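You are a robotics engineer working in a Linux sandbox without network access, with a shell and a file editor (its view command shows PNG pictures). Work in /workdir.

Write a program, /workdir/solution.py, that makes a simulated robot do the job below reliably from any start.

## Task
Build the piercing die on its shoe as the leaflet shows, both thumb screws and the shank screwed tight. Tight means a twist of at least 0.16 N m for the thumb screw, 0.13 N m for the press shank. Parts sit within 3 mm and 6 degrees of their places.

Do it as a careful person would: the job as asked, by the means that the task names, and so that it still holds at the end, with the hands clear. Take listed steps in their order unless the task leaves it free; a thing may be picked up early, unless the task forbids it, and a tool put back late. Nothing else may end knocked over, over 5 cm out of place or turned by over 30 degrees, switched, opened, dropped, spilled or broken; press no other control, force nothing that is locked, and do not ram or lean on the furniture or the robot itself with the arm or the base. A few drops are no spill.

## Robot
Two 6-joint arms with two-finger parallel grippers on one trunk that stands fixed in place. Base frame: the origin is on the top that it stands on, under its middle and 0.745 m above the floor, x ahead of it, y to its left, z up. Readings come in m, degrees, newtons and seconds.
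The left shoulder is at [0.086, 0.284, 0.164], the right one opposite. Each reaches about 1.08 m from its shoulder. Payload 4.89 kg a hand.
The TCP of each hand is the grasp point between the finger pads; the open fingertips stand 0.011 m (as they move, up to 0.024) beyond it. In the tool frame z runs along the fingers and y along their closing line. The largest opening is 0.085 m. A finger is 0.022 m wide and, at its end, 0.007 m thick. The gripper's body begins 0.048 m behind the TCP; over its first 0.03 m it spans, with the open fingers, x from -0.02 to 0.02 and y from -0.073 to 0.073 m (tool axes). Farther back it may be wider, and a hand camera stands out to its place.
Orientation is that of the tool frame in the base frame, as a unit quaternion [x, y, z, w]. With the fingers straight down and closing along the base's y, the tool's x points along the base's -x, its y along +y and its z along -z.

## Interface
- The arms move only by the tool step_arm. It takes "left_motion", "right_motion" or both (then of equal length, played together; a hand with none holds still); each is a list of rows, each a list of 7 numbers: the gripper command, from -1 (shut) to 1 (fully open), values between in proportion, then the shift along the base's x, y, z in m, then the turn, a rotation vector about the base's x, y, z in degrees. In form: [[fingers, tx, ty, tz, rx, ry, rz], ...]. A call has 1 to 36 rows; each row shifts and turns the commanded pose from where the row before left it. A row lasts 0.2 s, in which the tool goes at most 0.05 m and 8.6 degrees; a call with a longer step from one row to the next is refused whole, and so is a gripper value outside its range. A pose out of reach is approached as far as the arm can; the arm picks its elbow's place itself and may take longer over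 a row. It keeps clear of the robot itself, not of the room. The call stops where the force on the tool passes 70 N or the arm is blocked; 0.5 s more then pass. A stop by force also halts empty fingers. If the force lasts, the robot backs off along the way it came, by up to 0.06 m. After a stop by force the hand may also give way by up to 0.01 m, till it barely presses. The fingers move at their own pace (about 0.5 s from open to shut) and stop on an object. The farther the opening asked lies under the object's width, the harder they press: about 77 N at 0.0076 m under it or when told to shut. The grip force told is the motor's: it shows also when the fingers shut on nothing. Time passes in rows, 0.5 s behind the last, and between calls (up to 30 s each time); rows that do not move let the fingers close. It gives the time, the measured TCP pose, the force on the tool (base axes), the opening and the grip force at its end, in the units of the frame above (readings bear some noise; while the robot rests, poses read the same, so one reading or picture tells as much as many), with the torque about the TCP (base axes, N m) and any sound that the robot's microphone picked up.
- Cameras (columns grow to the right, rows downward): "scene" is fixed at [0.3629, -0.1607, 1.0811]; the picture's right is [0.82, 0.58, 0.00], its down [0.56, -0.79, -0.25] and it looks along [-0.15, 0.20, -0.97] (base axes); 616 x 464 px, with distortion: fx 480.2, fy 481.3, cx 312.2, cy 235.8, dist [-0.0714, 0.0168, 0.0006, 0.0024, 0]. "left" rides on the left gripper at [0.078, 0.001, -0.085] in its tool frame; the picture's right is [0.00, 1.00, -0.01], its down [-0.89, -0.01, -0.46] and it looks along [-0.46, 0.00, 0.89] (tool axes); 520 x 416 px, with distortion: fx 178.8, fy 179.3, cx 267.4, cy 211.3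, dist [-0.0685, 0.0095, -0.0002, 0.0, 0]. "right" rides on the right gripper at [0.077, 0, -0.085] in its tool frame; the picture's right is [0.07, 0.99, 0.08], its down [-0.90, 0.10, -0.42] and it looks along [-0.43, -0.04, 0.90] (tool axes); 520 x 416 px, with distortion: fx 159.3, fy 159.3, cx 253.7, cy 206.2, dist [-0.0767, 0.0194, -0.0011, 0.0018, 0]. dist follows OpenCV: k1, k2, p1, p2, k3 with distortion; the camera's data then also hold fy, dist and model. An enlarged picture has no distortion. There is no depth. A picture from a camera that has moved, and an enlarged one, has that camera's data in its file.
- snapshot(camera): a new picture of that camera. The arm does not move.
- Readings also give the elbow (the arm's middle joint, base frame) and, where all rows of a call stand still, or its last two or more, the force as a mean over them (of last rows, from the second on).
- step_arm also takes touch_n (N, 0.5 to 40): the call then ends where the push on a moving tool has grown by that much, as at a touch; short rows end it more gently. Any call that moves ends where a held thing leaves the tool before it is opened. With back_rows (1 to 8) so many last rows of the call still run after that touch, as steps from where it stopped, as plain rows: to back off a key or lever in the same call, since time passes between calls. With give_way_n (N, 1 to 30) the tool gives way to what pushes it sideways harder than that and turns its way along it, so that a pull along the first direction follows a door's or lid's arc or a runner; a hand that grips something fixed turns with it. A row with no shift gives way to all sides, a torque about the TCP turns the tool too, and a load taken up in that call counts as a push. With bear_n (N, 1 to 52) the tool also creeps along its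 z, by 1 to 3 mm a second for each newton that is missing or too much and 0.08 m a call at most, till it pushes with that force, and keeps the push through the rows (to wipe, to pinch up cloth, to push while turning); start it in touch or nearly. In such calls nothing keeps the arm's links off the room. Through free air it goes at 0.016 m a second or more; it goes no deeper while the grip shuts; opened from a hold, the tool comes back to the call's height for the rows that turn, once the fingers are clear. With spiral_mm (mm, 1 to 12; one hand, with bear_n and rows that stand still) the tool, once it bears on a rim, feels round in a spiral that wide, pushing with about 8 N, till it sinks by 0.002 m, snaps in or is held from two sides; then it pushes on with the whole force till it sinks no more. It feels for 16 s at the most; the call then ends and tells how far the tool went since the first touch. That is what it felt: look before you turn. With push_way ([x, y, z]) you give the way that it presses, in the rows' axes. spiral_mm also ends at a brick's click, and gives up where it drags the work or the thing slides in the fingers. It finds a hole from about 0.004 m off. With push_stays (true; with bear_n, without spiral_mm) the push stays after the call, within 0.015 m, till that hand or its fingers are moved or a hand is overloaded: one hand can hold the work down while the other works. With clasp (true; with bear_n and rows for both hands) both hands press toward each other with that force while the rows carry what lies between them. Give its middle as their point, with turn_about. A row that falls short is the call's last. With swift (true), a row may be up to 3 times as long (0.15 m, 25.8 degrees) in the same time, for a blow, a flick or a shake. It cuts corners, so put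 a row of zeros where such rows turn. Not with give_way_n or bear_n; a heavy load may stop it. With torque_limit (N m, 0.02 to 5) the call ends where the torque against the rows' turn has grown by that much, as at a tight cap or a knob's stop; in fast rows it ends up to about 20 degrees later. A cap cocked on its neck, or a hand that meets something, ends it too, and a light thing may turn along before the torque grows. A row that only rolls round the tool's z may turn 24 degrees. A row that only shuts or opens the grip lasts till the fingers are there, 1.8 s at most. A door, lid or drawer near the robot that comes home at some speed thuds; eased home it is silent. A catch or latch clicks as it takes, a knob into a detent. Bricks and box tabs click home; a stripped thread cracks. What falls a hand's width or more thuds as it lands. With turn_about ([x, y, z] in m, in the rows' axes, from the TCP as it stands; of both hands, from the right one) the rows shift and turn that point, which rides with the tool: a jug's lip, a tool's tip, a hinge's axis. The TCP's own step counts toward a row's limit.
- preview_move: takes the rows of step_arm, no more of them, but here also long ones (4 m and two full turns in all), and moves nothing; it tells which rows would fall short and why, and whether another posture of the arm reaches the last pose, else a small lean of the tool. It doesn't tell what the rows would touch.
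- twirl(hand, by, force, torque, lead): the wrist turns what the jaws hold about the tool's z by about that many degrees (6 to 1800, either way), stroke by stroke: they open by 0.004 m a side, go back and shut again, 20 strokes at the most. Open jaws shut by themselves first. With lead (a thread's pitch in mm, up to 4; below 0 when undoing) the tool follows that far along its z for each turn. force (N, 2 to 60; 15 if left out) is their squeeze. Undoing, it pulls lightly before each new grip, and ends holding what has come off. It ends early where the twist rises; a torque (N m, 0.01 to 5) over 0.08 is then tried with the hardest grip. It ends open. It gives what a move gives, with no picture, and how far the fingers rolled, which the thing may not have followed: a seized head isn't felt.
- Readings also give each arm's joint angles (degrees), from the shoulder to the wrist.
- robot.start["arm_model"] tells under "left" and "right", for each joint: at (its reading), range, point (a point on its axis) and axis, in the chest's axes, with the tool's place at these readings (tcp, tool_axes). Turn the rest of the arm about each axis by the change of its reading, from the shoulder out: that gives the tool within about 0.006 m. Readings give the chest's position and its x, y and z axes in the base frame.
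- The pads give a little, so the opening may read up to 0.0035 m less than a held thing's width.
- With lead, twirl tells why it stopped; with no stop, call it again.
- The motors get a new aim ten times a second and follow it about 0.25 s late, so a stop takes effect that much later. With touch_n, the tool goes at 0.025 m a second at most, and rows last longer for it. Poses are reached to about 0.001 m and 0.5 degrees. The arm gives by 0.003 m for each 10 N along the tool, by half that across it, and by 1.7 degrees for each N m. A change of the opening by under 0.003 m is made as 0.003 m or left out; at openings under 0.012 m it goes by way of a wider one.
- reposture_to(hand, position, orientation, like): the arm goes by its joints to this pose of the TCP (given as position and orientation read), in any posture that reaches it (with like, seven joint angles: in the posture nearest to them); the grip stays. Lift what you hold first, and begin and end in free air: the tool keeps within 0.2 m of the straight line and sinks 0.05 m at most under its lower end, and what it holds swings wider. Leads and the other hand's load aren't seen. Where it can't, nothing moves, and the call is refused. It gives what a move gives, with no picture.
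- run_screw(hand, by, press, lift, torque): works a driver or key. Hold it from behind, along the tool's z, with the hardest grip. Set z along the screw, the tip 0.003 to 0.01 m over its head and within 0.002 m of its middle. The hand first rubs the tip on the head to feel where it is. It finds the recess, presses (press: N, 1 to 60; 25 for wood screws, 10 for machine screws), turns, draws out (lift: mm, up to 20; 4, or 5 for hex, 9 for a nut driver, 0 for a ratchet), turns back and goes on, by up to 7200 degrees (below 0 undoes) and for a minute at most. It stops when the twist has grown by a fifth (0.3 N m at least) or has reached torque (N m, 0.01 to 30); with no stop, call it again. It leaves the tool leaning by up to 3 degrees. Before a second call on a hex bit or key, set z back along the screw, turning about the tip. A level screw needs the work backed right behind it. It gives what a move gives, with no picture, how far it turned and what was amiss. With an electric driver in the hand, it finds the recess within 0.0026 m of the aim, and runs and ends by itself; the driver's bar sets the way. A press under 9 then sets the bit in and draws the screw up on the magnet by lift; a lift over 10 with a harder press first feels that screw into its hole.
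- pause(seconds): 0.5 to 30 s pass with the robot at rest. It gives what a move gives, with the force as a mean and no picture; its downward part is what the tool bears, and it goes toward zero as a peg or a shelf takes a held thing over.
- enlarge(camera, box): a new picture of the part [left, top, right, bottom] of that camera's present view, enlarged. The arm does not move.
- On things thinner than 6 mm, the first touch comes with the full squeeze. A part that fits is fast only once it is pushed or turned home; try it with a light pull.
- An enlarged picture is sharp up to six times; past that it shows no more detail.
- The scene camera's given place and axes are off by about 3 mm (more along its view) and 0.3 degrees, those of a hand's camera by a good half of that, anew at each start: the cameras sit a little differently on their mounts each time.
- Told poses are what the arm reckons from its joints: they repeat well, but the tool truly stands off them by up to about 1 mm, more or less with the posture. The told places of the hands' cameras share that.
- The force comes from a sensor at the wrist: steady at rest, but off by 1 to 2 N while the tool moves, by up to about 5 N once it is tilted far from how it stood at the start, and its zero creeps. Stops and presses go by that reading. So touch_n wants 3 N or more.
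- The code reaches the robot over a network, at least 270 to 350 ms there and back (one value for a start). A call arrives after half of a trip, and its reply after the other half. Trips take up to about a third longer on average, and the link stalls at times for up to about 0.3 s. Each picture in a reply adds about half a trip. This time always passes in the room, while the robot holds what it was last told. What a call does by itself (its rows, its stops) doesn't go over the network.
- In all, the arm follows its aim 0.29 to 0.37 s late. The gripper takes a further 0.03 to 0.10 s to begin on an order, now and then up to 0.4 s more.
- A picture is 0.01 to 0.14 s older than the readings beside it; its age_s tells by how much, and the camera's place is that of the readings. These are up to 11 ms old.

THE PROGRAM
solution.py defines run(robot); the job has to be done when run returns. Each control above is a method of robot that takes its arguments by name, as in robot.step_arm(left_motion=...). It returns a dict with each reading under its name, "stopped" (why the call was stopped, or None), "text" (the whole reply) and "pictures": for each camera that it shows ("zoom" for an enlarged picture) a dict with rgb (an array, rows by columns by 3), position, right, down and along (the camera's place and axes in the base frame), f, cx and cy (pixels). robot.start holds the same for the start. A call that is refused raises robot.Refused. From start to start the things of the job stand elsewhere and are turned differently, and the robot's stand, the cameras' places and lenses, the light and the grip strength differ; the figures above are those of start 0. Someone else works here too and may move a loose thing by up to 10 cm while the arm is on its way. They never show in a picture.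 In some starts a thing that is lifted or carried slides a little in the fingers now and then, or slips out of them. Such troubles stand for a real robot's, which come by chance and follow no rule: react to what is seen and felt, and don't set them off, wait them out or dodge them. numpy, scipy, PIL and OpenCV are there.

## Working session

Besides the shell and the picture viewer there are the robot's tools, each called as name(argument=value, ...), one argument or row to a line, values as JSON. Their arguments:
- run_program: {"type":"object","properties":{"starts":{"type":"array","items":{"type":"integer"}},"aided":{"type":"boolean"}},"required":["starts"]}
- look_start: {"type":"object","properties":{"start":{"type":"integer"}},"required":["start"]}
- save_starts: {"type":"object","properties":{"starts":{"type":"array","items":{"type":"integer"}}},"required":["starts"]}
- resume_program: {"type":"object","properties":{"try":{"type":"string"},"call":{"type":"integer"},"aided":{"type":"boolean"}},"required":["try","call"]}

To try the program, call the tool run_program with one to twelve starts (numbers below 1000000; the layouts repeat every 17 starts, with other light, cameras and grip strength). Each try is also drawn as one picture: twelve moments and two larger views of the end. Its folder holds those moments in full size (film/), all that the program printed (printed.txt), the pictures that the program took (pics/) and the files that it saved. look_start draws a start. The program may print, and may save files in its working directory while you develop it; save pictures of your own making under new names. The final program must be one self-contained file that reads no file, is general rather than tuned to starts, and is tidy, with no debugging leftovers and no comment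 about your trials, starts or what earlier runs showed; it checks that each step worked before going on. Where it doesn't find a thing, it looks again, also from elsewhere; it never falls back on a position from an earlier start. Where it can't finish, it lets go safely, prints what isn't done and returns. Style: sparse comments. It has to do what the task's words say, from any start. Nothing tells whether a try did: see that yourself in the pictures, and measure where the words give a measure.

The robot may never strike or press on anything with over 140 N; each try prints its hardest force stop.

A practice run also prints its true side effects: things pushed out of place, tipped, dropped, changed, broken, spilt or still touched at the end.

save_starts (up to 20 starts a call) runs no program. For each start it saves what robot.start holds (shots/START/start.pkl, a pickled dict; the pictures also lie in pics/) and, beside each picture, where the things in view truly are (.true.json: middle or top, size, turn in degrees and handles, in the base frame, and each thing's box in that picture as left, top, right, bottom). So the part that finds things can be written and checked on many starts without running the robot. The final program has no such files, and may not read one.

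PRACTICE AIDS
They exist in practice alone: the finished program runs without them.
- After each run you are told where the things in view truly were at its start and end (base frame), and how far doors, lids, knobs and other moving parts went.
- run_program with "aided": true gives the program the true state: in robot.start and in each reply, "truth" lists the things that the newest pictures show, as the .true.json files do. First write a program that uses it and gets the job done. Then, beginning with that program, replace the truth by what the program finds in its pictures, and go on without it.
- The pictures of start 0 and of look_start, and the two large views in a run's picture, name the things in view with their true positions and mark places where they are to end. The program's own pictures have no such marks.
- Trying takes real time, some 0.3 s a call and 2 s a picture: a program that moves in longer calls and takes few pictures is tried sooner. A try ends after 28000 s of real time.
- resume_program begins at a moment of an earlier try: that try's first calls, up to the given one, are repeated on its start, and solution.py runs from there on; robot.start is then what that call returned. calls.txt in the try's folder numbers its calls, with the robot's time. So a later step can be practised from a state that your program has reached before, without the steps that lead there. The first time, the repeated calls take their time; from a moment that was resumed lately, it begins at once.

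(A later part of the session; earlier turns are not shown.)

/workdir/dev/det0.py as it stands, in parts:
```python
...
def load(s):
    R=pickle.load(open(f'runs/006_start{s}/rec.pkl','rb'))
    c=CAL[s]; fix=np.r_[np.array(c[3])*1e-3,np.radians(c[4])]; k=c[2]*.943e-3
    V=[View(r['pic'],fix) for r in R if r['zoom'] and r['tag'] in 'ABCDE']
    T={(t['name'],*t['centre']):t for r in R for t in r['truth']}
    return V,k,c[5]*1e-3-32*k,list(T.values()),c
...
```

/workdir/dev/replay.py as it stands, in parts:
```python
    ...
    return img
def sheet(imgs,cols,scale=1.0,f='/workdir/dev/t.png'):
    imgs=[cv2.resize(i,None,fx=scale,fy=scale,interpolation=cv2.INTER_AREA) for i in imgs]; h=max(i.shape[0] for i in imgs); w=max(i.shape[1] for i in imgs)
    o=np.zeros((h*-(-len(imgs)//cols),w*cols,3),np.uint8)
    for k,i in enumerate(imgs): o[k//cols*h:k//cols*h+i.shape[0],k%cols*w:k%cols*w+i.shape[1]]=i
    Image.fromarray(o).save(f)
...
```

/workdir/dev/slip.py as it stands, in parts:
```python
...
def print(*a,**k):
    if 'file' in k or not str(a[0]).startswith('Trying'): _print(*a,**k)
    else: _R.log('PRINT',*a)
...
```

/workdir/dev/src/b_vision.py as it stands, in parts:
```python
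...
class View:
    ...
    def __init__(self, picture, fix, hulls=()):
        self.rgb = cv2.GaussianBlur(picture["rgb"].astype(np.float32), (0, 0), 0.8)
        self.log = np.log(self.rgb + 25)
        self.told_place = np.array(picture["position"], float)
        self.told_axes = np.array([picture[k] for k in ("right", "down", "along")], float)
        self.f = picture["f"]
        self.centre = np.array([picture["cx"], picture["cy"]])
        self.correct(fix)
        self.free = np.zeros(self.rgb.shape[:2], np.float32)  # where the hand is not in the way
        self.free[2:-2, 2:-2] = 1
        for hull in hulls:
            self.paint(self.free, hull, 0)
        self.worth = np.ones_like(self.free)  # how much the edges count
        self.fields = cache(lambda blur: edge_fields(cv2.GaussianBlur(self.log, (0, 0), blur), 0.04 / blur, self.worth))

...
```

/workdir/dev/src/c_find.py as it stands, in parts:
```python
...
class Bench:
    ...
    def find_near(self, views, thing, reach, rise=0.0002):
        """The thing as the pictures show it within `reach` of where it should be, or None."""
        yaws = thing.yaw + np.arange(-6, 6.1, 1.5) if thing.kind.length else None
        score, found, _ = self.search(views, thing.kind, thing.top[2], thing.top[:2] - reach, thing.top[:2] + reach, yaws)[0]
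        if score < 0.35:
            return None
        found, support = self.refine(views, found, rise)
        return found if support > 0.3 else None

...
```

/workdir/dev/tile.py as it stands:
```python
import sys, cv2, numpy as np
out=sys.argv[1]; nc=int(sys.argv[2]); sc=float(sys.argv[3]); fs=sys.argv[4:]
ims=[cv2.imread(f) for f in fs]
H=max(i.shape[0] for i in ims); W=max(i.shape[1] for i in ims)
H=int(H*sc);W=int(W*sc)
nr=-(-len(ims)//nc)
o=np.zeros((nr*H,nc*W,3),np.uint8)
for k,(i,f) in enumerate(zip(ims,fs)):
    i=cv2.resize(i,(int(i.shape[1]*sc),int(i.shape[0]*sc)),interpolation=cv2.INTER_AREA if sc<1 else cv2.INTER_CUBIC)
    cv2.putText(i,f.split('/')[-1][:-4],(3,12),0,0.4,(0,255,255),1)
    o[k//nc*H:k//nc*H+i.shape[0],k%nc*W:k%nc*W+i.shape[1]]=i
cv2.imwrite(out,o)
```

run_program(
  starts=[194,195,196,197,198,199,200,201,202,203,204,205],
  aided=false,
)

```text
start 194: the program ran to its end; ended at 3696 s after 1999 calls; force stops 0; side effects: none; picture: runs/029_start194/film.png
truly, at the start (base frame, m): guide pillar middle [0.255, -0.29, 0.049], turned -94.0 degrees; die button middle [0.262, -0.076, 0.002], turned 116.0 degrees; spacer ring middle [0.317, -0.028, -0.001], turned 84.0 degrees; die spring middle [0.142, 0.166, 0.009], turned 111.0 degrees; piercing punch middle [0.235, 0.24, 0.027], turned 90.0 degrees; guide pillar middle [0.248, -0.231, 0.049], turned 95.0 degrees; die button middle [0.291, 0.035, 0.002], turned 61.0 degrees; spacer ring middle [0.281, -0.008, -0.001], turned 101.0 degrees; die spring middle [0.133, 0.297, 0.009], turned 87.0 degrees; piercing punch middle [0.284, 0.243, 0.027], turned -76.0 degrees; gauge pin middle [0.241, -0.173, 0.011], turned -1.0 degrees; gauge pin middle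 [0.297, -0.225, 0.011], turned 81.0 degrees; gauge pin middle [0.29, -0.167, 0.011], turned -134.0 degrees; stripper plate middle [0.062, -0.144, 0.014], turned -85.0 degrees; punch plate middle [-0.02, -0.156, 0.015], turned -88.0 degrees; top plate middle [0.047, 0.161, -0.003], turned 136.0 degrees
truly, at the end (base frame, m): guide pillar middle [0.157, -0.082, 0.049], turned -96.0 degrees; die spring middle [0.157, -0.082, 0.066], turned 101.0 degrees; piercing punch middle [0.148, 0.009, 0.074], turned 85.0 degrees; guide pillar middle [0.144, 0.052, 0.049], turned 108.0 degrees; spacer ring middle [0.156, -0.082, 0.031], turned 52.0 degrees; die spring middle [0.144, 0.052, 0.066], turned 27.0 degrees; piercing punch middle [0.153, -0.04, 0.074], turned -79.0 degrees; gauge pin middle [0.184, 0.031, 0.024], turned -43.0 degrees; gauge pin middle [0.192, -0.053, 0.024], turned 41.0 degrees; gauge pin middle [0.114, -0.019, 0.024], turned 117.0 degrees; stripper plate middle [0.15, -0.015, 0.043], turned -85.0 degrees; punch plate middle [0.15, -0.015, 0.089], turned -85.0 degrees; top plate middle [0.15, -0.016, 0.101], turned 95.0 degrees; thumb screw middle [0.154, -0.06, 0.108], turned 75.0 degrees; thumb screw middle [0.145, 0.03, 0.108], turned -20.0 degrees; press shank middle [0.157, 0.379, 0.003], turned 98.0 degrees
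Trying again: the guide pillar slipped out of the fingers.
Trying again: the press shank slipped out of the fingers.
Trying again: no hand can get at the press shank.
Trying again: no hand can get at the press shank.
Trying again: no hand can get at the press shank.
Trying again: no hand can get at the press shank.
Stopped: no hand can get at the press shank. Not done: 1 x press shank.

start 195: the program ran to its end; ended at 1938 s after 761 calls; force stops 0; side effects: none; picture: runs/029_start195/film.png
truly, at the start (base frame, m): guide pillar middle [0.241, -0.289, 0.05], turned 128.0 degrees; die button middle [0.309, -0.023, 0.006], turned 112.0 degrees; spacer ring middle [0.26, 0.08, 0.003], turned 66.0 degrees; die spring middle [0.09, 0.182, 0.012], turned 127.0 degrees; piercing punch middle [0.221, 0.246, 0.029], turned 99.0 degrees; guide pillar middle [0.238, -0.233, 0.05], turned -25.0 degrees; die button middle [0.305, -0.087, 0.006], turned 109.0 degrees; spacer ring middle [0.214, 0.137, 0.003], turned 81.0 degrees; die spring middle [0.015, 0.252, 0.012], turned 105.0 degrees; piercing punch middle [0.268, 0.247, 0.029], turned -92.0 degrees; gauge pin middle [0.235, -0.177, 0.014], turned -6.0 degrees; gauge pin middle [0.285, -0.231, 0.014], turned -142.0 degrees; gauge pin middle [0.281, -0.175, 0.014], turned -75.0 degrees; stripper plate middle [0.063, -0.256, 0.019], turned -46.0 degrees; punch plate middle [0.123, -0.195, 0.02], turned -43.0 degrees; top plate middle [-0.07, 0.239, 0.001], turned 49.0 degrees
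truly, at the end (base frame, m): guide pillar middle [0.127, 0.08, 0.05], turned 129.0 degrees; spacer ring middle [0.14, -0.047, 0.033], turned 53.0 degrees; die spring middle [0.127, 0.08, 0.066], turned 130.0 degrees; piercing punch middle [0.131, 0.04, 0.073], turned 106.0 degrees; guide pillar middle [0.14, -0.046, 0.05], turned -29.0 degrees; die spring middle [0.14, -0.046, 0.066], turned 81.0 degrees; piercing punch middle [0.135, -0.006, 0.073], turned -141.0 degrees; gauge pin middle [0.098, 0.013, 0.026], turned -96.0 degrees; gauge pin middle [0.173, -0.02, 0.026], turned -51.0 degrees; gauge pin middle [0.165, 0.06, 0.026], turned -110.0 degrees; stripper plate middle [0.134, 0.017, 0.045], turned -84.0 degrees; punch plate middle [0.133, 0.017, 0.089], turned -85.0 degrees; top plate middle [0.134, 0.017, 0.1], turned -85.0 degrees; thumb screw middle [0.137, -0.025, 0.107], turned -142.0 degrees; thumb screw middle [0.129, 0.06, 0.107], turned 148.0 degrees; press shank middle [0.134, 0.017, 0.122], turned -130.0 degrees
Trying again: the guide pillar slipped out of the fingers.
The die is built and screwed tight.

start 196: the program ran to its end; ended at 1607 s after 673 calls; force stops 0; side effects: none; picture: runs/029_start196/film.png
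truly, at the start (base frame, m): guide pillar middle [0.214, -0.4, 0.053], turned -8.0 degrees; die button middle [0.344, 0.006, 0.009], turned 64.0 degrees; spacer ring middle [0.29, -0.04, 0.006], turned 107.0 degrees; die spring middle [0.142, 0.128, 0.015], turned 47.0 degrees; piercing punch middle [0.305, 0.195, 0.032], turned -72.0 degrees; guide pillar middle [0.216, -0.344, 0.053], turned 136.0 degrees; die button middle [0.349, 0.049, 0.009], turned 119.0 degrees; spacer ring middle [0.349, -0.075, 0.006], turned 85.0 degrees; die spring middle [0.194, 0.267, 0.015], turned 108.0 degrees; piercing punch middle [0.351, 0.195, 0.032], turned -161.0 degrees; gauge pin middle [0.219, -0.289, 0.017], turned -33.0 degrees; gauge pin middle [0.263, -0.346, 0.017], turned 141.0 degrees; gauge pin middle [0.265, -0.291, 0.017], turned 157.0 degrees; stripper plate middle [0.059, -0.227, 0.02], turned 103.0 degrees; punch plate middle [0.135, -0.173, 0.021], turned -45.0 degrees; top plate middle [0.102, 0.241, 0.004], turned 89.0 degrees
truly, at the end (base frame, m): guide pillar middle [0.2, 0.043, 0.053], turned 101.0 degrees; guide pillar middle [0.2, -0.082, 0.053], turned -168.0 degrees; die button middle [0.2, -0.043, 0.027], turned 118.0 degrees; die spring middle [0.201, 0.044, 0.069], turned 94.0 degrees; piercing punch middle [0.2, 0.003, 0.076], turned 159.0 degrees; gauge pin middle [0.165, -0.02, 0.029], turned 55.0 degrees; gauge pin middle [0.236, -0.059, 0.029], turned -129.0 degrees; gauge pin middle [0.235, 0.02, 0.029], turned -107.0 degrees; stripper plate middle [0.2, -0.019, 0.047], turned 89.0 degrees; punch plate middle [0.2, -0.02, 0.091], turned -90.0 degrees; top plate middle [0.2, -0.02, 0.102], turned 90.0 degrees; thumb screw middle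 [0.2, -0.062, 0.109], turned -66.0 degrees; thumb screw middle [0.2, 0.023, 0.109], turned 140.0 degrees; press shank middle [0.2, -0.02, 0.124], turned 67.0 degrees
The die is built and screwed tight.

start 197: the program ran to its end; ended at 1741 s after 725 calls; force stops 0; side effects: none; picture: runs/029_start197/film.png
truly, at the start (base frame, m): guide pillar middle [0.243, -0.262, 0.054], turned 163.0 degrees; die button middle [0.293, 0.204, 0.009], turned 81.0 degrees; spacer ring middle [0.243, 0.157, 0.007], turned 63.0 degrees; die spring middle [0.051, 0.16, 0.016], turned 64.0 degrees; piercing punch middle [0.249, 0.336, 0.033], turned -109.0 degrees; guide pillar middle [0.231, -0.208, 0.054], turned 128.0 degrees; die button middle [0.302, 0.118, 0.009], turned 75.0 degrees; spacer ring middle [0.256, 0.064, 0.007], turned 85.0 degrees; die spring middle [0.241, 0.249, 0.016], turned 60.0 degrees; piercing punch middle [0.293, 0.351, 0.033], turned 19.0 degrees; gauge pin middle [0.22, -0.154, 0.018], turned -106.0 degrees; gauge pin middle [0.277, -0.199, 0.018], turned 83.0 degrees; gauge pin middle [0.265, -0.144, 0.018], turned 68.0 degrees; stripper plate middle [0.053, -0.204, 0.021], turned 107.0 degrees; punch plate middle [0.114, -0.186, 0.022], turned 109.0 degrees; top plate middle [0.057, 0.27, 0.005], turned 142.0 degrees
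truly, at the end (base frame, m): guide pillar middle [0.149, 0.053, 0.054], turned 172.0 degrees; die button middle [0.144, 0.139, 0.028], turned 92.0 degrees; die spring middle [0.142, 0.18, 0.07], turned 44.0 degrees; guide pillar middle [0.141, 0.179, 0.054], turned 150.0 degrees; spacer ring middle [0.149, 0.053, 0.036], turned 116.0 degrees; die spring middle [0.148, 0.054, 0.07], turned 15.0 degrees; gauge pin middle [0.178, 0.158, 0.03], turned 26.0 degrees; gauge pin middle [0.183, 0.078, 0.03], turned -146.0 degrees; gauge pin middle [0.11, 0.114, 0.03], turned 48.0 degrees; stripper plate middle [0.145, 0.116, 0.048], turned 93.0 degrees; punch plate middle [0.145, 0.116, 0.092], turned 93.0 degrees; top plate middle [0.145, 0.116, 0.103], turned -87.0 degrees; thumb screw middle [0.143, 0.159, 0.11], turned 37.0 degrees; thumb screw middle [0.147, 0.074, 0.11], turned 180.0 degrees; press shank middle [0.145, 0.116, 0.125], turned 113.0 degrees
The die is built and screwed tight.

start 198: the program ran to its end; ended at 1707 s after 693 calls; force stops 0; side effects: none; picture: runs/029_start198/film.png
truly, at the start (base frame, m): guide pillar middle [0.206, -0.287, 0.058], turned -138.0 degrees; die button middle [0.324, -0.057, 0.011], turned 90.0 degrees; spacer ring middle [0.279, -0.018, 0.009], turned 93.0 degrees; die spring middle [0.18, 0.17, 0.018], turned 106.0 degrees; piercing punch middle [0.245, 0.196, 0.035], turned 149.0 degrees; guide pillar middle [0.195, -0.23, 0.058], turned 157.0 degrees; die button middle [0.072, 0.298, 0.011], turned 145.0 degrees; spacer ring middle [0.33, 0.145, 0.009], turned 88.0 degrees; die spring middle [0.332, -0.001, 0.018], turned 98.0 degrees; piercing punch middle [0.291, 0.211,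 0.035], turned 161.0 degrees; gauge pin middle [0.184, -0.174, 0.02], turned 178.0 degrees; gauge pin middle [0.242, -0.221, 0.02], turned -34.0 degrees; gauge pin middle [0.231, -0.164, 0.02], turned 68.0 degrees; stripper plate middle [0.024, -0.156, 0.025], turned -77.0 degrees; punch plate middle [0.097, -0.143, 0.026], turned 102.0 degrees; top plate middle [0.043, 0.217, 0.007], turned 90.0 degrees
truly, at the end (base frame, m): guide pillar middle [0.168, -0.043, 0.058], turned -140.0 degrees; die button middle [0.164, -0.002, 0.031], turned 78.0 degrees; spacer ring middle [0.155, 0.088, 0.039], turned 56.0 degrees; die spring middle [0.155, 0.087, 0.074], turned 28.0 degrees; guide pillar middle [0.155, 0.087, 0.058], turned 175.0 degrees; spacer ring middle [0.168, -0.043, 0.039], turned 27.0 degrees; die spring middle [0.168, -0.043, 0.074], turned 80.0 degrees; piercing punch middle [0.164, -0.002, 0.082], turned 123.0 degrees; gauge pin middle [0.193, 0.068, 0.033], turned -104.0 degrees; gauge pin middle [0.202, -0.015, 0.033], turned 43.0 degrees; gauge pin middle [0.125, 0.018, 0.033], turned -127.0 degrees; stripper plate middle [0.161, 0.022, 0.052], turned -84.0 degrees; punch plate middle [0.161, 0.022, 0.097], turned 96.0 degrees; top plate middle [0.162, 0.022, 0.109], turned 96.0 degrees; thumb screw middle [0.166, -0.022, 0.116], turned 106.0 degrees; thumb screw middle [0.157, 0.066, 0.116], turned 122.0 degrees
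The die is built and screwed tight.

start 199: the program ran to its end; ended at 1988 s after 809 calls; force stops 0; side effects: none; picture: runs/029_start199/film.png
truly, at the start (base frame, m): guide pillar middle [0.26, -0.288, 0.052], turned 155.0 degrees; die button middle [0.311, -0.079, 0.007], turned 90.0 degrees; spacer ring middle [0.206, 0.258, 0.004], turned 106.0 degrees; die spring middle [0.083, 0.188, 0.013], turned 98.0 degrees; piercing punch middle [0.3, 0.188, 0.03], turned 15.0 degrees; guide pillar middle [0.269, -0.232, 0.052], turned -173.0 degrees; die button middle [0.258, 0.087, 0.007], turned 59.0 degrees; spacer ring middle [0.303, 0.012, 0.004], turned 90.0 degrees; die spring middle [0.344, -0.038, 0.013], turned 100.0 degrees; piercing punch middle [0.347, 0.18, 0.03], turned -11.0 degrees; gauge pin middle [0.278, -0.177, 0.015], turned 1.0 degrees; gauge pin middle [0.316, -0.24, 0.015], turned -134.0 degrees; gauge pin middle [0.325, -0.184, 0.015], turned 151.0 degrees; stripper plate middle [0.104, -0.218, 0.019], turned -99.0 degrees; punch plate middle [0.022, -0.223, 0.02], turned -112.0 degrees; top plate middle [0.021, 0.173, 0.002], turned 85.0 degrees
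truly, at the end (base frame, m): guide pillar middle [0.161, -0.069, 0.052], turned 161.0 degrees; die button middle [0.172, 0.018, 0.025], turned 114.0 degrees; die spring middle [0.177, 0.058, 0.068], turned 84.0 degrees; piercing punch middle [0.166, -0.029, 0.075], turned -18.0 degrees; guide pillar middle [0.177, 0.058, 0.052], turned -153.0 degrees; spacer ring middle [0.161, -0.069, 0.034], turned 121.0 degrees; die spring middle [0.16, -0.069, 0.068], turned 43.0 degrees; piercing punch middle [0.172, 0.018, 0.075], turned -41.0 degrees; gauge pin middle [0.133, -0.002, 0.027], turned -83.0 degrees; gauge pin middle [0.2, -0.05, 0.027], turned -44.0 degrees; gauge pin middle [0.209, 0.031, 0.027], turned 155.0 degrees; stripper plate middle [0.169, -0.006, 0.046], turned -97.0 degrees; punch plate middle [0.169, -0.005, 0.09], turned -97.0 degrees; top plate middle [0.169, -0.006, 0.102], turned 83.0 degrees; thumb screw middle [0.164, -0.048, 0.109], turned 77.0 degrees; thumb screw middle [0.174, 0.038, 0.109], turned -87.0 degrees
Trying again: the thumb screw slipped out of the fingers.
The die is built and screwed tight.

start 200: the program ran to its end; ended at 1776 s after 733 calls; force stops 0; side effects: none; picture: runs/029_start200/film.png
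truly, at the start (base frame, m): guide pillar middle [0.21, -0.227, 0.051], turned 163.0 degrees; die button middle [0.309, 0.083, 0.006], turned 94.0 degrees; spacer ring middle [0.258, -0.03, 0.004], turned 107.0 degrees; die spring middle [0.05, 0.109, 0.013], turned 93.0 degrees; piercing punch middle [0.203, 0.245, 0.03], turned 134.0 degrees; guide pillar middle [0.207, -0.171, 0.051], turned -19.0 degrees; die button middle [0.258, 0.095, 0.006], turned 101.0 degrees; spacer ring middle [0.307, 0.004, 0.004], turned 59.0 degrees; die spring middle [0.006, 0.162, 0.013], turned 97.0 degrees; piercing punch middle [0.25, 0.247, 0.03], turned -119.0 degrees; gauge pin middle [0.204, -0.115, 0.015], turned 151.0 degrees; gauge pin middle [0.254, -0.168, 0.015], turned -177.0 degrees; gauge pin middle [0.251, -0.112, 0.015], turned -109.0 degrees; stripper plate middle [0.022, -0.201, 0.019], turned -99.0 degrees; punch plate middle [-0.062, -0.177, 0.02], turned -89.0 degrees; top plate middle [0.007, 0.265, 0.002], turned 75.0 degrees
truly, at the end (base frame, m): guide pillar middle [0.14, -0.047, 0.051], turned 170.0 degrees; die button middle [0.138, 0.04, 0.025], turned 101.0 degrees; spacer ring middle [0.136, 0.08, 0.033], turned 104.0 degrees; guide pillar middle [0.137, 0.08, 0.051], turned -10.0 degrees; die button middle [0.139, -0.007, 0.025], turned 98.0 degrees; spacer ring middle [0.14, -0.047, 0.033], turned 51.0 degrees; gauge pin middle [0.103, 0.016, 0.027], turned 58.0 degrees; gauge pin middle [0.175, -0.022, 0.027], turned -85.0 degrees; gauge pin middle [0.173, 0.058, 0.027], turned -24.0 degrees; stripper plate middle [0.138, 0.017, 0.046], turned -88.0 degrees; punch plate middle [0.139, 0.016, 0.09], turned -89.0 degrees; top plate middle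 [0.139, 0.016, 0.101], turned 91.0 degrees; thumb screw middle [0.14, -0.027, 0.108], turned -11.0 degrees; thumb screw middle [0.139, 0.059, 0.108], turned -173.0 degrees; press shank middle [0.139, 0.016, 0.123], turned 66.0 degrees
The die is built and screwed tight.

start 201: the program ran to its end; ended at 1947 s after 808 calls; force stops 0; side effects: none; picture: runs/029_start201/film.png
truly, at the start (base frame, m): guide pillar middle [0.245, -0.259, 0.057], turned -130.0 degrees; die button middle [0.279, -0.031, 0.011], turned 98.0 degrees; spacer ring middle [0.328, -0.024, 0.008], turned 82.0 degrees; die spring middle [0.207, 0.159, 0.018], turned 113.0 degrees; piercing punch middle [0.246, 0.238, 0.035], turned -131.0 degrees; guide pillar middle [0.257, -0.203, 0.057], turned -167.0 degrees; die button middle [0.248, -0.086, 0.011], turned 93.0 degrees; spacer ring middle [0.32, 0.108, 0.008], turned 88.0 degrees; die spring middle [0.12, 0.251, 0.018], turned 76.0 degrees; piercing punch middle [0.293, 0.242, 0.035], turned 95.0 degrees; gauge pin middle [0.269, -0.147, 0.02], turned 83.0 degrees; gauge pin middle [0.304, -0.213, 0.02], turned -80.0 degrees; gauge pin middle [0.316, -0.157, 0.02], turned 48.0 degrees; stripper plate middle [0.079, -0.224, 0.024], turned -88.0 degrees; punch plate middle [0.152, -0.186, 0.025], turned -79.0 degrees; top plate middle [0.009, 0.192, 0.006], turned 121.0 degrees
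truly, at the end (base frame, m): guide pillar middle [0.152, 0.078, 0.057], turned -122.0 degrees; die spring middle [0.154, -0.052, 0.073], turned -118.0 degrees; guide pillar middle [0.154, -0.052, 0.057], turned -168.0 degrees; die spring middle [0.152, 0.079, 0.073], turned 67.0 degrees; gauge pin middle [0.188, 0.055, 0.032], turned 59.0 degrees; gauge pin middle [0.191, -0.027, 0.032], turned 10.0 degrees; gauge pin middle [0.117, 0.012, 0.032], turned -42.0 degrees; stripper plate middle [0.153, 0.013, 0.051], turned -89.0 degrees; punch plate middle [0.153, 0.013, 0.096], turned -89.0 degrees; top plate middle [0.153, 0.013, 0.108], turned 91.0 degrees; thumb screw middle [0.154, -0.031, 0.115], turned -176.0 degrees; thumb screw middle [0.152, 0.057, 0.115], turned 135.0 degrees; press shank middle [0.153, 0.013, 0.131], turned 118.0 degrees
Trying again: the die spring slipped out of the fingers.
Trying again: the punch plate slipped out of the fingers.
The die is built and screwed tight.

start 202: the program ran to its end; ended at 1884 s after 763 calls; force stops 0; side effects: none; picture: runs/029_start202/film.png
truly, at the start (base frame, m): guide pillar middle [0.229, -0.289, 0.059], turned 120.0 degrees; die button middle [0.176, 0.299, 0.011], turned 69.0 degrees; spacer ring middle [0.273, -0.048, 0.008], turned 46.0 degrees; die spring middle [0.059, 0.211, 0.018], turned 91.0 degrees; piercing punch middle [0.253, 0.268, 0.036], turned 48.0 degrees; guide pillar middle [0.235, -0.229, 0.059], turned 121.0 degrees; die button middle [0.225, -0.017, 0.011], turned 96.0 degrees; spacer ring middle [0.341, -0.005, 0.008], turned 66.0 degrees; die spring middle [0.257, 0.069, 0.018], turned 125.0 degrees; piercing punch middle [0.302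, 0.273, 0.036], turned -99.0 degrees; gauge pin middle [0.241, -0.17, 0.02], turned -6.0 degrees; gauge pin middle [0.285, -0.235, 0.02], turned -137.0 degrees; gauge pin middle [0.291, -0.175, 0.02], turned -76.0 degrees; stripper plate middle [-0.01, -0.214, 0.022], turned -117.0 degrees; punch plate middle [0.078, -0.211, 0.023], turned 68.0 degrees; top plate middle [-0.001, 0.222, 0.006], turned 86.0 degrees
truly, at the end (base frame, m): guide pillar middle [0.164, 0.084, 0.059], turned 143.0 degrees; guide pillar middle [0.155, -0.052, 0.059], turned 142.0 degrees; gauge pin middle [0.2, 0.056, 0.033], turned 134.0 degrees; gauge pin middle [0.194, -0.03, 0.033], turned -137.0 degrees; gauge pin middle [0.122, 0.018, 0.033], turned 96.0 degrees; stripper plate middle [0.159, 0.016, 0.053], turned -94.0 degrees; punch plate middle [0.16, 0.016, 0.1], turned 86.0 degrees; top plate middle [0.16, 0.016, 0.112], turned 86.0 degrees; thumb screw middle [0.157, -0.03, 0.119], turned 151.0 degrees; thumb screw middle [0.163, 0.061, 0.119], turned 32.0 degrees; press shank middle [0.16, 0.016, 0.136], turned -58.0 degrees
The die is built and screwed tight.

start 203: the program ran to its end; ended at 3390 s after 2104 calls; force stops 0; side effects: none; picture: runs/029_start203/film.png
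truly, at the start (base frame, m): guide pillar middle [0.192, -0.269, 0.056], turned -128.0 degrees; die button middle [0.252, 0.053, 0.009], turned 69.0 degrees; spacer ring middle [0.277, -0.014, 0.006], turned 111.0 degrees; die spring middle [0.118, 0.177, 0.016], turned 70.0 degrees; piercing punch middle [0.281, 0.178, 0.034], turned 106.0 degrees; guide pillar middle [0.175, -0.212, 0.056], turned 143.0 degrees; die button middle [0.113, 0.25, 0.009], turned 69.0 degrees; spacer ring middle [0.313, 0.084, 0.006], turned 57.0 degrees; die spring middle [0.317, -0.103, 0.016], turned 49.0 degrees; piercing punch middle [0.329, 0.189, 0.034], turned -132.0 degrees; gauge pin middle [0.159, -0.154, 0.018], turned -52.0 degrees; gauge pin middle [0.223, -0.198, 0.018], turned -83.0 degrees; gauge pin middle [0.207, -0.141, 0.018], turned 74.0 degrees; stripper plate middle [0.024, -0.205, 0.023], turned -114.0 degrees; punch plate middle [-0.026, -0.157, 0.024], turned -121.0 degrees; top plate middle [0.039, 0.183, 0.004], turned 55.0 degrees
truly, at the end (base frame, m): guide pillar middle [0.156, 0.072, 0.057], turned -112.0 degrees; die button middle [0.15, -0.02, 0.029], turned 52.0 degrees; spacer ring middle [0.157, 0.072, 0.038], turned 108.0 degrees; piercing punch middle [0.224, 0.011, 0.02], turned 95.0 degrees; guide pillar middle [0.148, -0.063, 0.057], turned 146.0 degrees; spacer ring middle [0.148, -0.062, 0.038], turned -4.0 degrees; die spring middle [0.148, -0.063, 0.073], turned 36.0 degrees; piercing punch middle [0.15, -0.021, 0.081], turned -128.0 degrees; gauge pin middle [0.193, 0.045, 0.031], turned 66.0 degrees; gauge pin middle [0.187, -0.04, 0.031], turned -105.0 degrees; gauge pin middle [0.115, 0.008, 0.031], turned -137.0 degrees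; stripper plate middle [0.152, 0.005, 0.051], turned -94.0 degrees; punch plate middle [0.151, 0.003, 0.097], turned -94.0 degrees; top plate middle [0.039, 0.183, 0.004], turned 55.0 degrees; thumb screw middle [0.268, 0.236, 0.023], turned 71.0 degrees; thumb screw middle [0.316, 0.247, 0.023], turned 28.0 degrees
Trying again: the piercing punch slipped out of the fingers.
Trying again: the piercing punch does not sit in its place.
Trying again: the piercing punch slipped out of the fingers.
Trying again: no hand can get at the piercing punch.
Trying again: no piercing punch was found.
Stopped: no piercing punch was found. Not done: 1 x piercing punch, 1 x top plate, 2 x thumb screw, 1 x press shank.

start 204: the program ran to its end; ended at 1688 s after 677 calls; force stops 0; side effects: none; picture: runs/029_start204/film.png
truly, at the start (base frame, m): guide pillar middle [0.225, -0.335, 0.052], turned 137.0 degrees; die button middle [0.204, -0.139, 0.006], turned 107.0 degrees; spacer ring middle [0.274, 0.027, 0.004], turned 89.0 degrees; die spring middle [0.266, -0.054, 0.013], turned 86.0 degrees; piercing punch middle [0.235, 0.193, 0.03], turned 38.0 degrees; guide pillar middle [0.231, -0.278, 0.052], turned -24.0 degrees; die button middle [0.086, 0.227, 0.006], turned 70.0 degrees; spacer ring middle [0.317, 0.09, 0.004], turned 50.0 degrees; piercing punch middle [0.28, 0.177, 0.03], turned 177.0 degrees; gauge pin middle [0.237, -0.221, 0.015], turned -24.0 degrees; gauge pin middle [0.278, -0.283, 0.015], turned 180.0 degrees; gauge pin middle [0.284, -0.226, 0.015], turned 7.0 degrees; stripper plate middle [0.08, -0.141, 0.02], turned -51.0 degrees; punch plate middle [-0.025, -0.177, 0.021], turned -80.0 degrees; top plate middle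 [0.024, 0.179, 0.002], turned 120.0 degrees; thumb screw middle [0.254, 0.247, 0.019], turned 142.0 degrees
truly, at the end (base frame, m): guide pillar middle [0.158, 0.072, 0.052], turned 148.0 degrees; die button middle [0.156, -0.017, 0.025], turned 109.0 degrees; spacer ring middle [0.157, 0.072, 0.034], turned 71.0 degrees; die spring middle [0.155, -0.058, 0.068], turned 74.0 degrees; piercing punch middle [0.157, 0.03, 0.076], turned 31.0 degrees; guide pillar middle [0.155, -0.058, 0.052], turned -14.0 degrees; spacer ring middle [0.156, -0.058, 0.034], turned 69.0 degrees; piercing punch middle [0.156, -0.017, 0.076], turned -175.0 degrees; gauge pin middle [0.193, 0.047, 0.027], turned 116.0 degrees; gauge pin middle [0.192, -0.035, 0.027], turned -29.0 degrees; gauge pin middle [0.12, 0.008, 0.027], turned 177.0 degrees; stripper plate middle [0.157, 0.007, 0.046], turned 89.0 degrees; punch plate middle [0.157, 0.006, 0.091], turned -92.0 degrees; top plate middle [0.157, 0.007, 0.103], turned 89.0 degrees; thumb screw middle [0.155, -0.037, 0.11], turned -101.0 degrees; thumb screw middle [0.158, 0.05, 0.11], turned -92.0 degrees
The die is built and screwed tight.

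start 205: the program ran to its end; ended at 1863 s after 753 calls; force stops 0; side effects: none; picture: runs/029_start205/film.png
truly, at the start (base frame, m): guide pillar middle [0.215, -0.344, 0.049], turned -63.0 degrees; die button middle [0.036, 0.235, 0.004], turned 114.0 degrees; spacer ring middle [0.222, -0.085, 0.002], turned 64.0 degrees; die spring middle [0.131, 0.155, 0.011], turned 82.0 degrees; piercing punch middle [0.226, 0.27, 0.028], turned -33.0 degrees; guide pillar middle [0.222, -0.289, 0.049], turned 126.0 degrees; die button middle [0.308, -0.069, 0.004], turned 113.0 degrees; spacer ring middle [0.245, 0.078, 0.002], turned 63.0 degrees; die spring middle [0.188, -0.129, 0.011], turned 70.0 degrees; piercing punch middle [0.267, 0.247, 0.028], turned -133.0 degrees; gauge pin middle [0.229, -0.233, 0.013], turned 48.0 degrees; gauge pin middle [0.268, -0.294, 0.013], turned -29.0 degrees; gauge pin middle [0.275, -0.239, 0.013], turned 153.0 degrees; stripper plate middle [0.096, -0.179, 0.016], turned -121.0 degrees; punch plate middle [-0.007, -0.158, 0.017], turned 87.0 degrees; top plate middle [0.047, 0.122, 0.0], turned 77.0 degrees
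truly, at the end (base frame, m): guide pillar middle [0.143, 0.056, 0.049], turned -18.0 degrees; spacer ring middle [0.142, 0.056, 0.031], turned 40.0 degrees; die spring middle [0.143, 0.057, 0.065], turned 76.0 degrees; piercing punch middle [0.135, -0.03, 0.072], turned -31.0 degrees; guide pillar middle [0.131, -0.069, 0.049], turned 117.0 degrees; die button middle [0.135, -0.03, 0.023], turned 109.0 degrees; spacer ring middle [0.13, -0.069, 0.031], turned 38.0 degrees; die spring middle [0.13, -0.069, 0.065], turned 86.0 degrees; piercing punch middle [0.139, 0.016, 0.072], turned -129.0 degrees; gauge pin middle [0.176, 0.03, 0.025], turned -178.0 degrees; gauge pin middle [0.168, -0.049, 0.025], turned -34.0 degrees; gauge pin middle [0.102, -0.003, 0.025], turned -36.0 degrees; stripper plate middle [0.137, -0.006, 0.043], turned 84.0 degrees; punch plate middle [0.137, -0.007, 0.087], turned 84.0 degrees; top plate middle [0.137, -0.007, 0.098], turned 84.0 degrees; thumb screw middle [0.141, 0.035, 0.105], turned 66.0 degrees
Trying again: the press shank slipped out of the fingers.
The die is built and screwed tight.
```

```bash
cd /workdir && cp -r dev/src dev/src_v029 && cp solution.py dev/solution_v029.py; ls runs/029_start194 runs/029_start194/film; ls runs/029_start194/pics | tail -2; ls runs/029_start203/pics | tail -2; head -5 runs/029_start203/calls.txt
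```

```text
runs/029_start194:
calls.txt
film
film.png
pics
printed.txt
solution.py

runs/029_start194/film:
00_0s.png
01_79s.png
02_181s.png
03_361s.png
04_684s.png
05_933s.png
06_1295s.png
07_1782s.png
08_2435s.png
09_2848s.png
10_3324s.png
11_3696s.png
951_zoom.json
951_zoom.png
997_zoom.json
997_zoom.png
1 0.2 s preview_move
2 2.1 s step_arm
3 6.3 s step_arm
4 6.7 s preview_move
5 9.0 s step_arm
```

View /workdir/runs/029_start194/film.png

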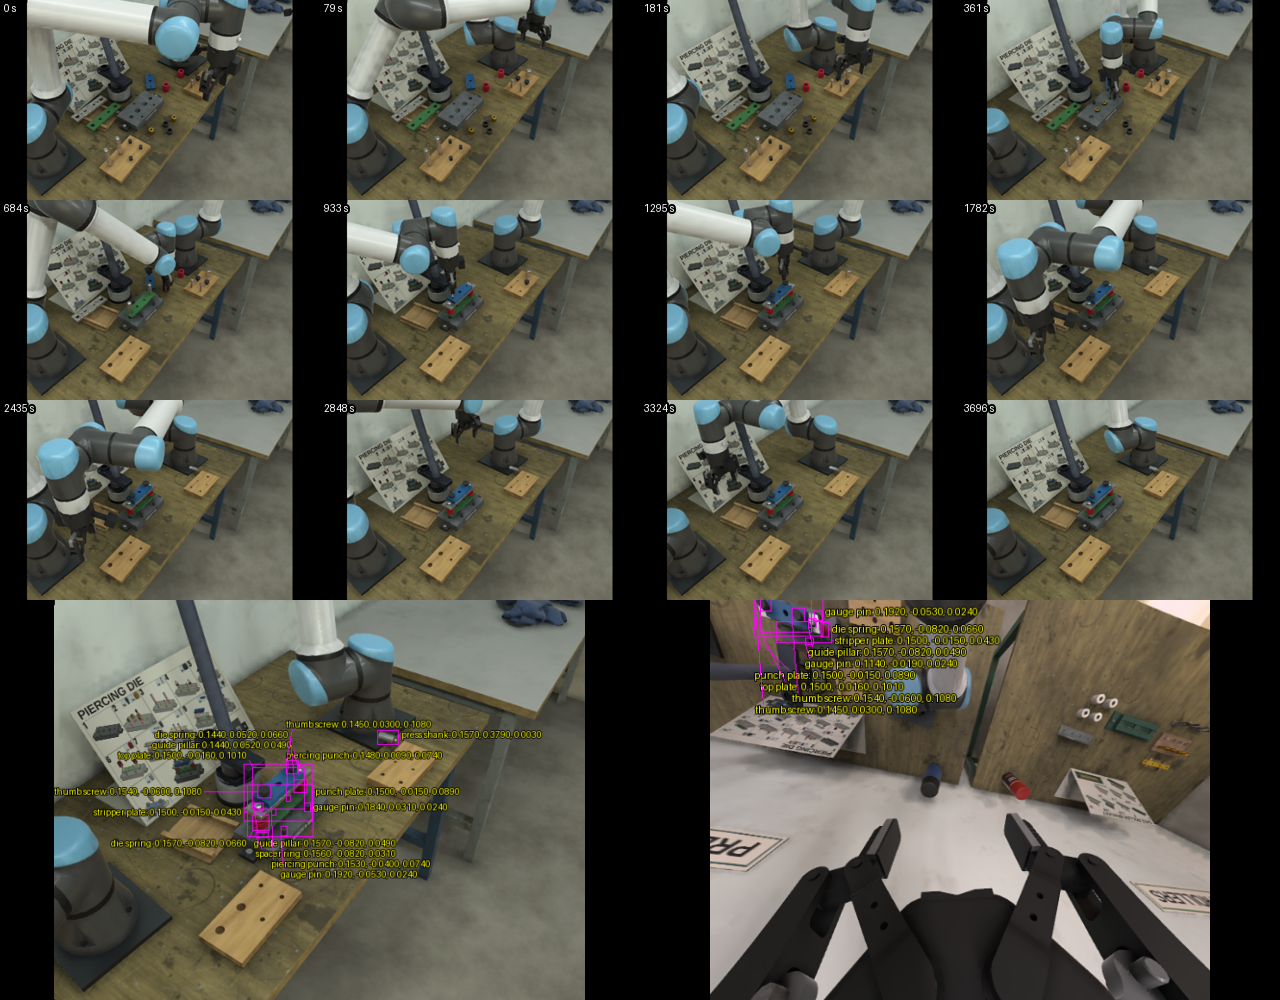

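View /workdir/runs/029_start203/film.png

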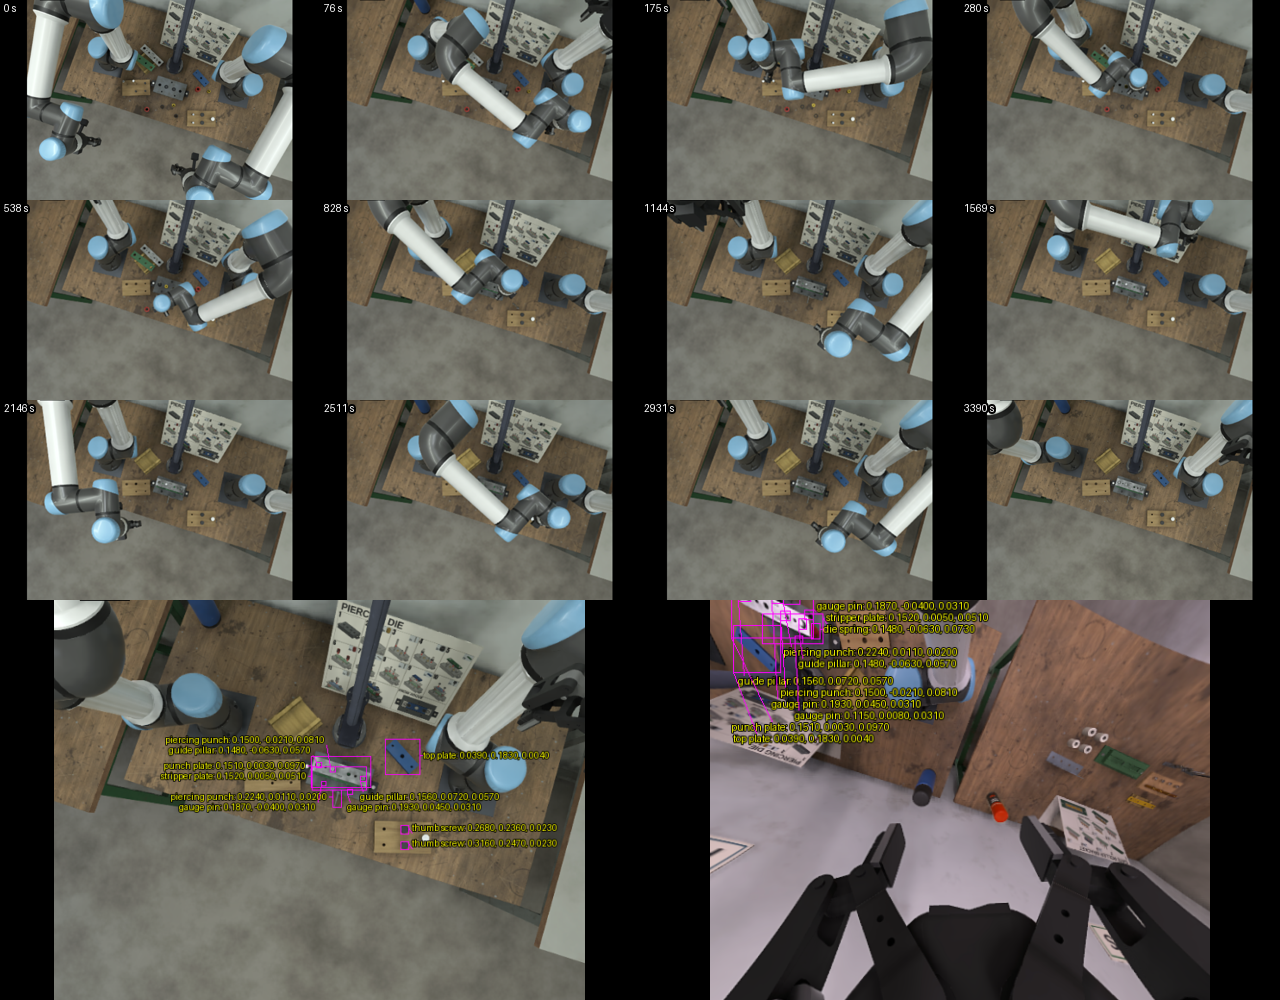

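```bash
cd /workdir && cat > dev/crop.py <<'EOF'
"crop.py RUN x y z radius from [to] [n] : montage of the closest pictures of a point"
import sys, json, glob, cv2, numpy as np
run=sys.argv[1]; p=np.array(list(map(float,sys.argv[2:5]))); rad=float(sys.argv[5]); a=int(sys.argv[6]); b=int(sys.argv[7]) if len(sys.argv)>7 else 10**6
n=int(sys.argv[8]) if len(sys.argv)>8 else 12
out=[]
for f in glob.glob(f'/workdir/runs/{run}/pics/*_zoom.json'):
    k=int(f.split('/')[-1].split('_')[0])
    if not a<=k<=b: continue
    d=json.load(open(f)); A=np.array([d['right'],d['down'],d['along']]); l=A@(p-d['position'])
    if l[2]<0.02: continue
    u=l[:2]/l[2]*d['f']+[d['cx'],d['cy']]; r=rad/l[2]*d['f']
    if 10<u[0]<2*d['cx']-10 and 10<u[1]<2*d['cy']-10: out.append((r,k,u,f))
print(len(out),'pictures show it')
out=sorted(sorted(out,key=lambda o:-o[0])[:n],key=lambda o:o[1]); S=280; ims=[]
for r,k,u,f in out:
    s=S/2/r; im=cv2.warpAffine(cv2.imread(f[:-4]+'png'),np.float32([[s,0,S/2-s*u[0]],[0,s,S/2-s*u[1]]]),(S,S),flags=cv2.INTER_CUBIC)
    cv2.putText(im,str(k),(3,14),0,0.5,(0,255,255),1); ims.append(im)
while len(ims)%4: ims.append(np.zeros((S,S,3),np.uint8))
cv2.imwrite(sys.argv[9] if len(sys.argv)>9 else '/workdir/dev/t.png',np.vstack([np.hstack(ims[i:i+4]) for i in range(0,len(ims),4)]))
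EOF
ls runs/029_start194/pics/*zoom.png | wc -l; ls runs/029_start194/pics/ | grep zoom.png | sort -n | tr -d 'a-z_.' | tr '\n' ' ' | cut -c1-900; echo; python3 dev/crop.py 029_start194 0.157 0.379 0.003 0.07 0 9999 400 >/dev/null; grep -c enlarge runs/029_start194/calls.txt runs/029_start203/calls.txt;  ls runs/029_start203/pics/ | grep zoom.png | sort -n | tr -d 'a-z_.' | tr '\n' ' ' | cut -c1-900
```

```text
263
013 022 026 029 034 037 042 050 058 075 078 082 086 089 093 100 108 111 120 144 158 177 188 202 205 213 221 225 233 241 244 256 261 265 273 276 280 283 290 297 300 313 323 334 354 361 380 388 395 403 410 417 423 426 429 442 453 456 463 481 484 492 497 500 503 512 520 523 530 539 573 624 671 676 690 693 696 702 705 708 714 717 720 723 726 731 734 737 740 743 746 749 753 756 759 762 767 770 773 776 779 782 785 788 792 795 798 801 804 807 810 813 815 818 826 832 835 841 844 847 849 852 860 863 865 871 874 877 881 884 887 890 893 896 899 902 905 908 911 914 917 920 924 927 930 933 936 945 948 951 1090 1093 1096 1099 1102 1105 1123 1169 1172 1175 1181 1184 1187 1190 1193 1196 1199 1205 1207 1213 1221 1227 1230 1236 1239 1242 1244 1247 1255 1258 1260 1266 1275 1278 1281 1426 1429 1432 1441 1444 1447 1456 1459 1462 1621 1629 1632 1635 1644 1647 1650 1688 1691 1695 1698 1704 1706 1712 1720 1726 

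runs/029_start194/calls.txt:263
runs/029_start203/calls.txt:252
013 022 026 029 034 038 042 050 058 075 078 082 086 089 093 100 104 107 121 149 158 177 188 194 197 205 213 217 224 230 240 253 260 263 271 282 285 298 311 318 328 339 353 361 375 383 391 403 411 414 417 424 442 445 460 463 466 469 472 476 479 482 497 500 503 506 514 536 539 549 552 555 558 561 564 567 570 574 577 580 583 586 589 591 594 603 609 611 617 620 623 625 628 637 640 642 648 651 654 657 661 664 667 670 673 676 679 682 685 689 692 695 698 701 704 707 796 800 803 806 809 812 815 848 861 876 913 988 997 1000 1003 1025 1037 1040 1077 1080 1083 1086 1089 1093 1097 1101 1112 1304 1345 1349 1352 1356 1541 1544 1547 1571 1579 1582 1585 1589 1592 1595 1598 1604 1606 1612 1620 1626 1628 1634 1638 1641 1643 1646 1654 1657 1659 1665 1674 1677 1680 1683 1686 1690 1699 1702 1705 1708 1711 1714 1717 1720 1723 1726 1729 1732 1735 1739 1742 1745 1748 1751 1754 1757 1760 1770 1945 1997 2000 2003
```

```bash
cd /workdir && python3 dev/crop.py 029_start194 0.157 0.379 0.003 0.07 680 9999 8 dev/t.png; python3 dev/crop.py 029_start203 0.224 0.011 0.02 0.06 540 9999 4 dev/t2.png; P=runs/029_start203/pics; python3 dev/tile.py dev/m0.png 6 0.5 $P/{414,417,424,442,445,460,469,472,476,479,482,497,500,503,506,514,536,539}_zoom.png; python3 -c "
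import cv2,numpy as np
cv2.imwrite('dev/t.png',np.vstack([cv2.imread('dev/t.png'),cv2.imread('dev/t2.png')]))"
```

```text
62 pictures show it
68 pictures show it
```

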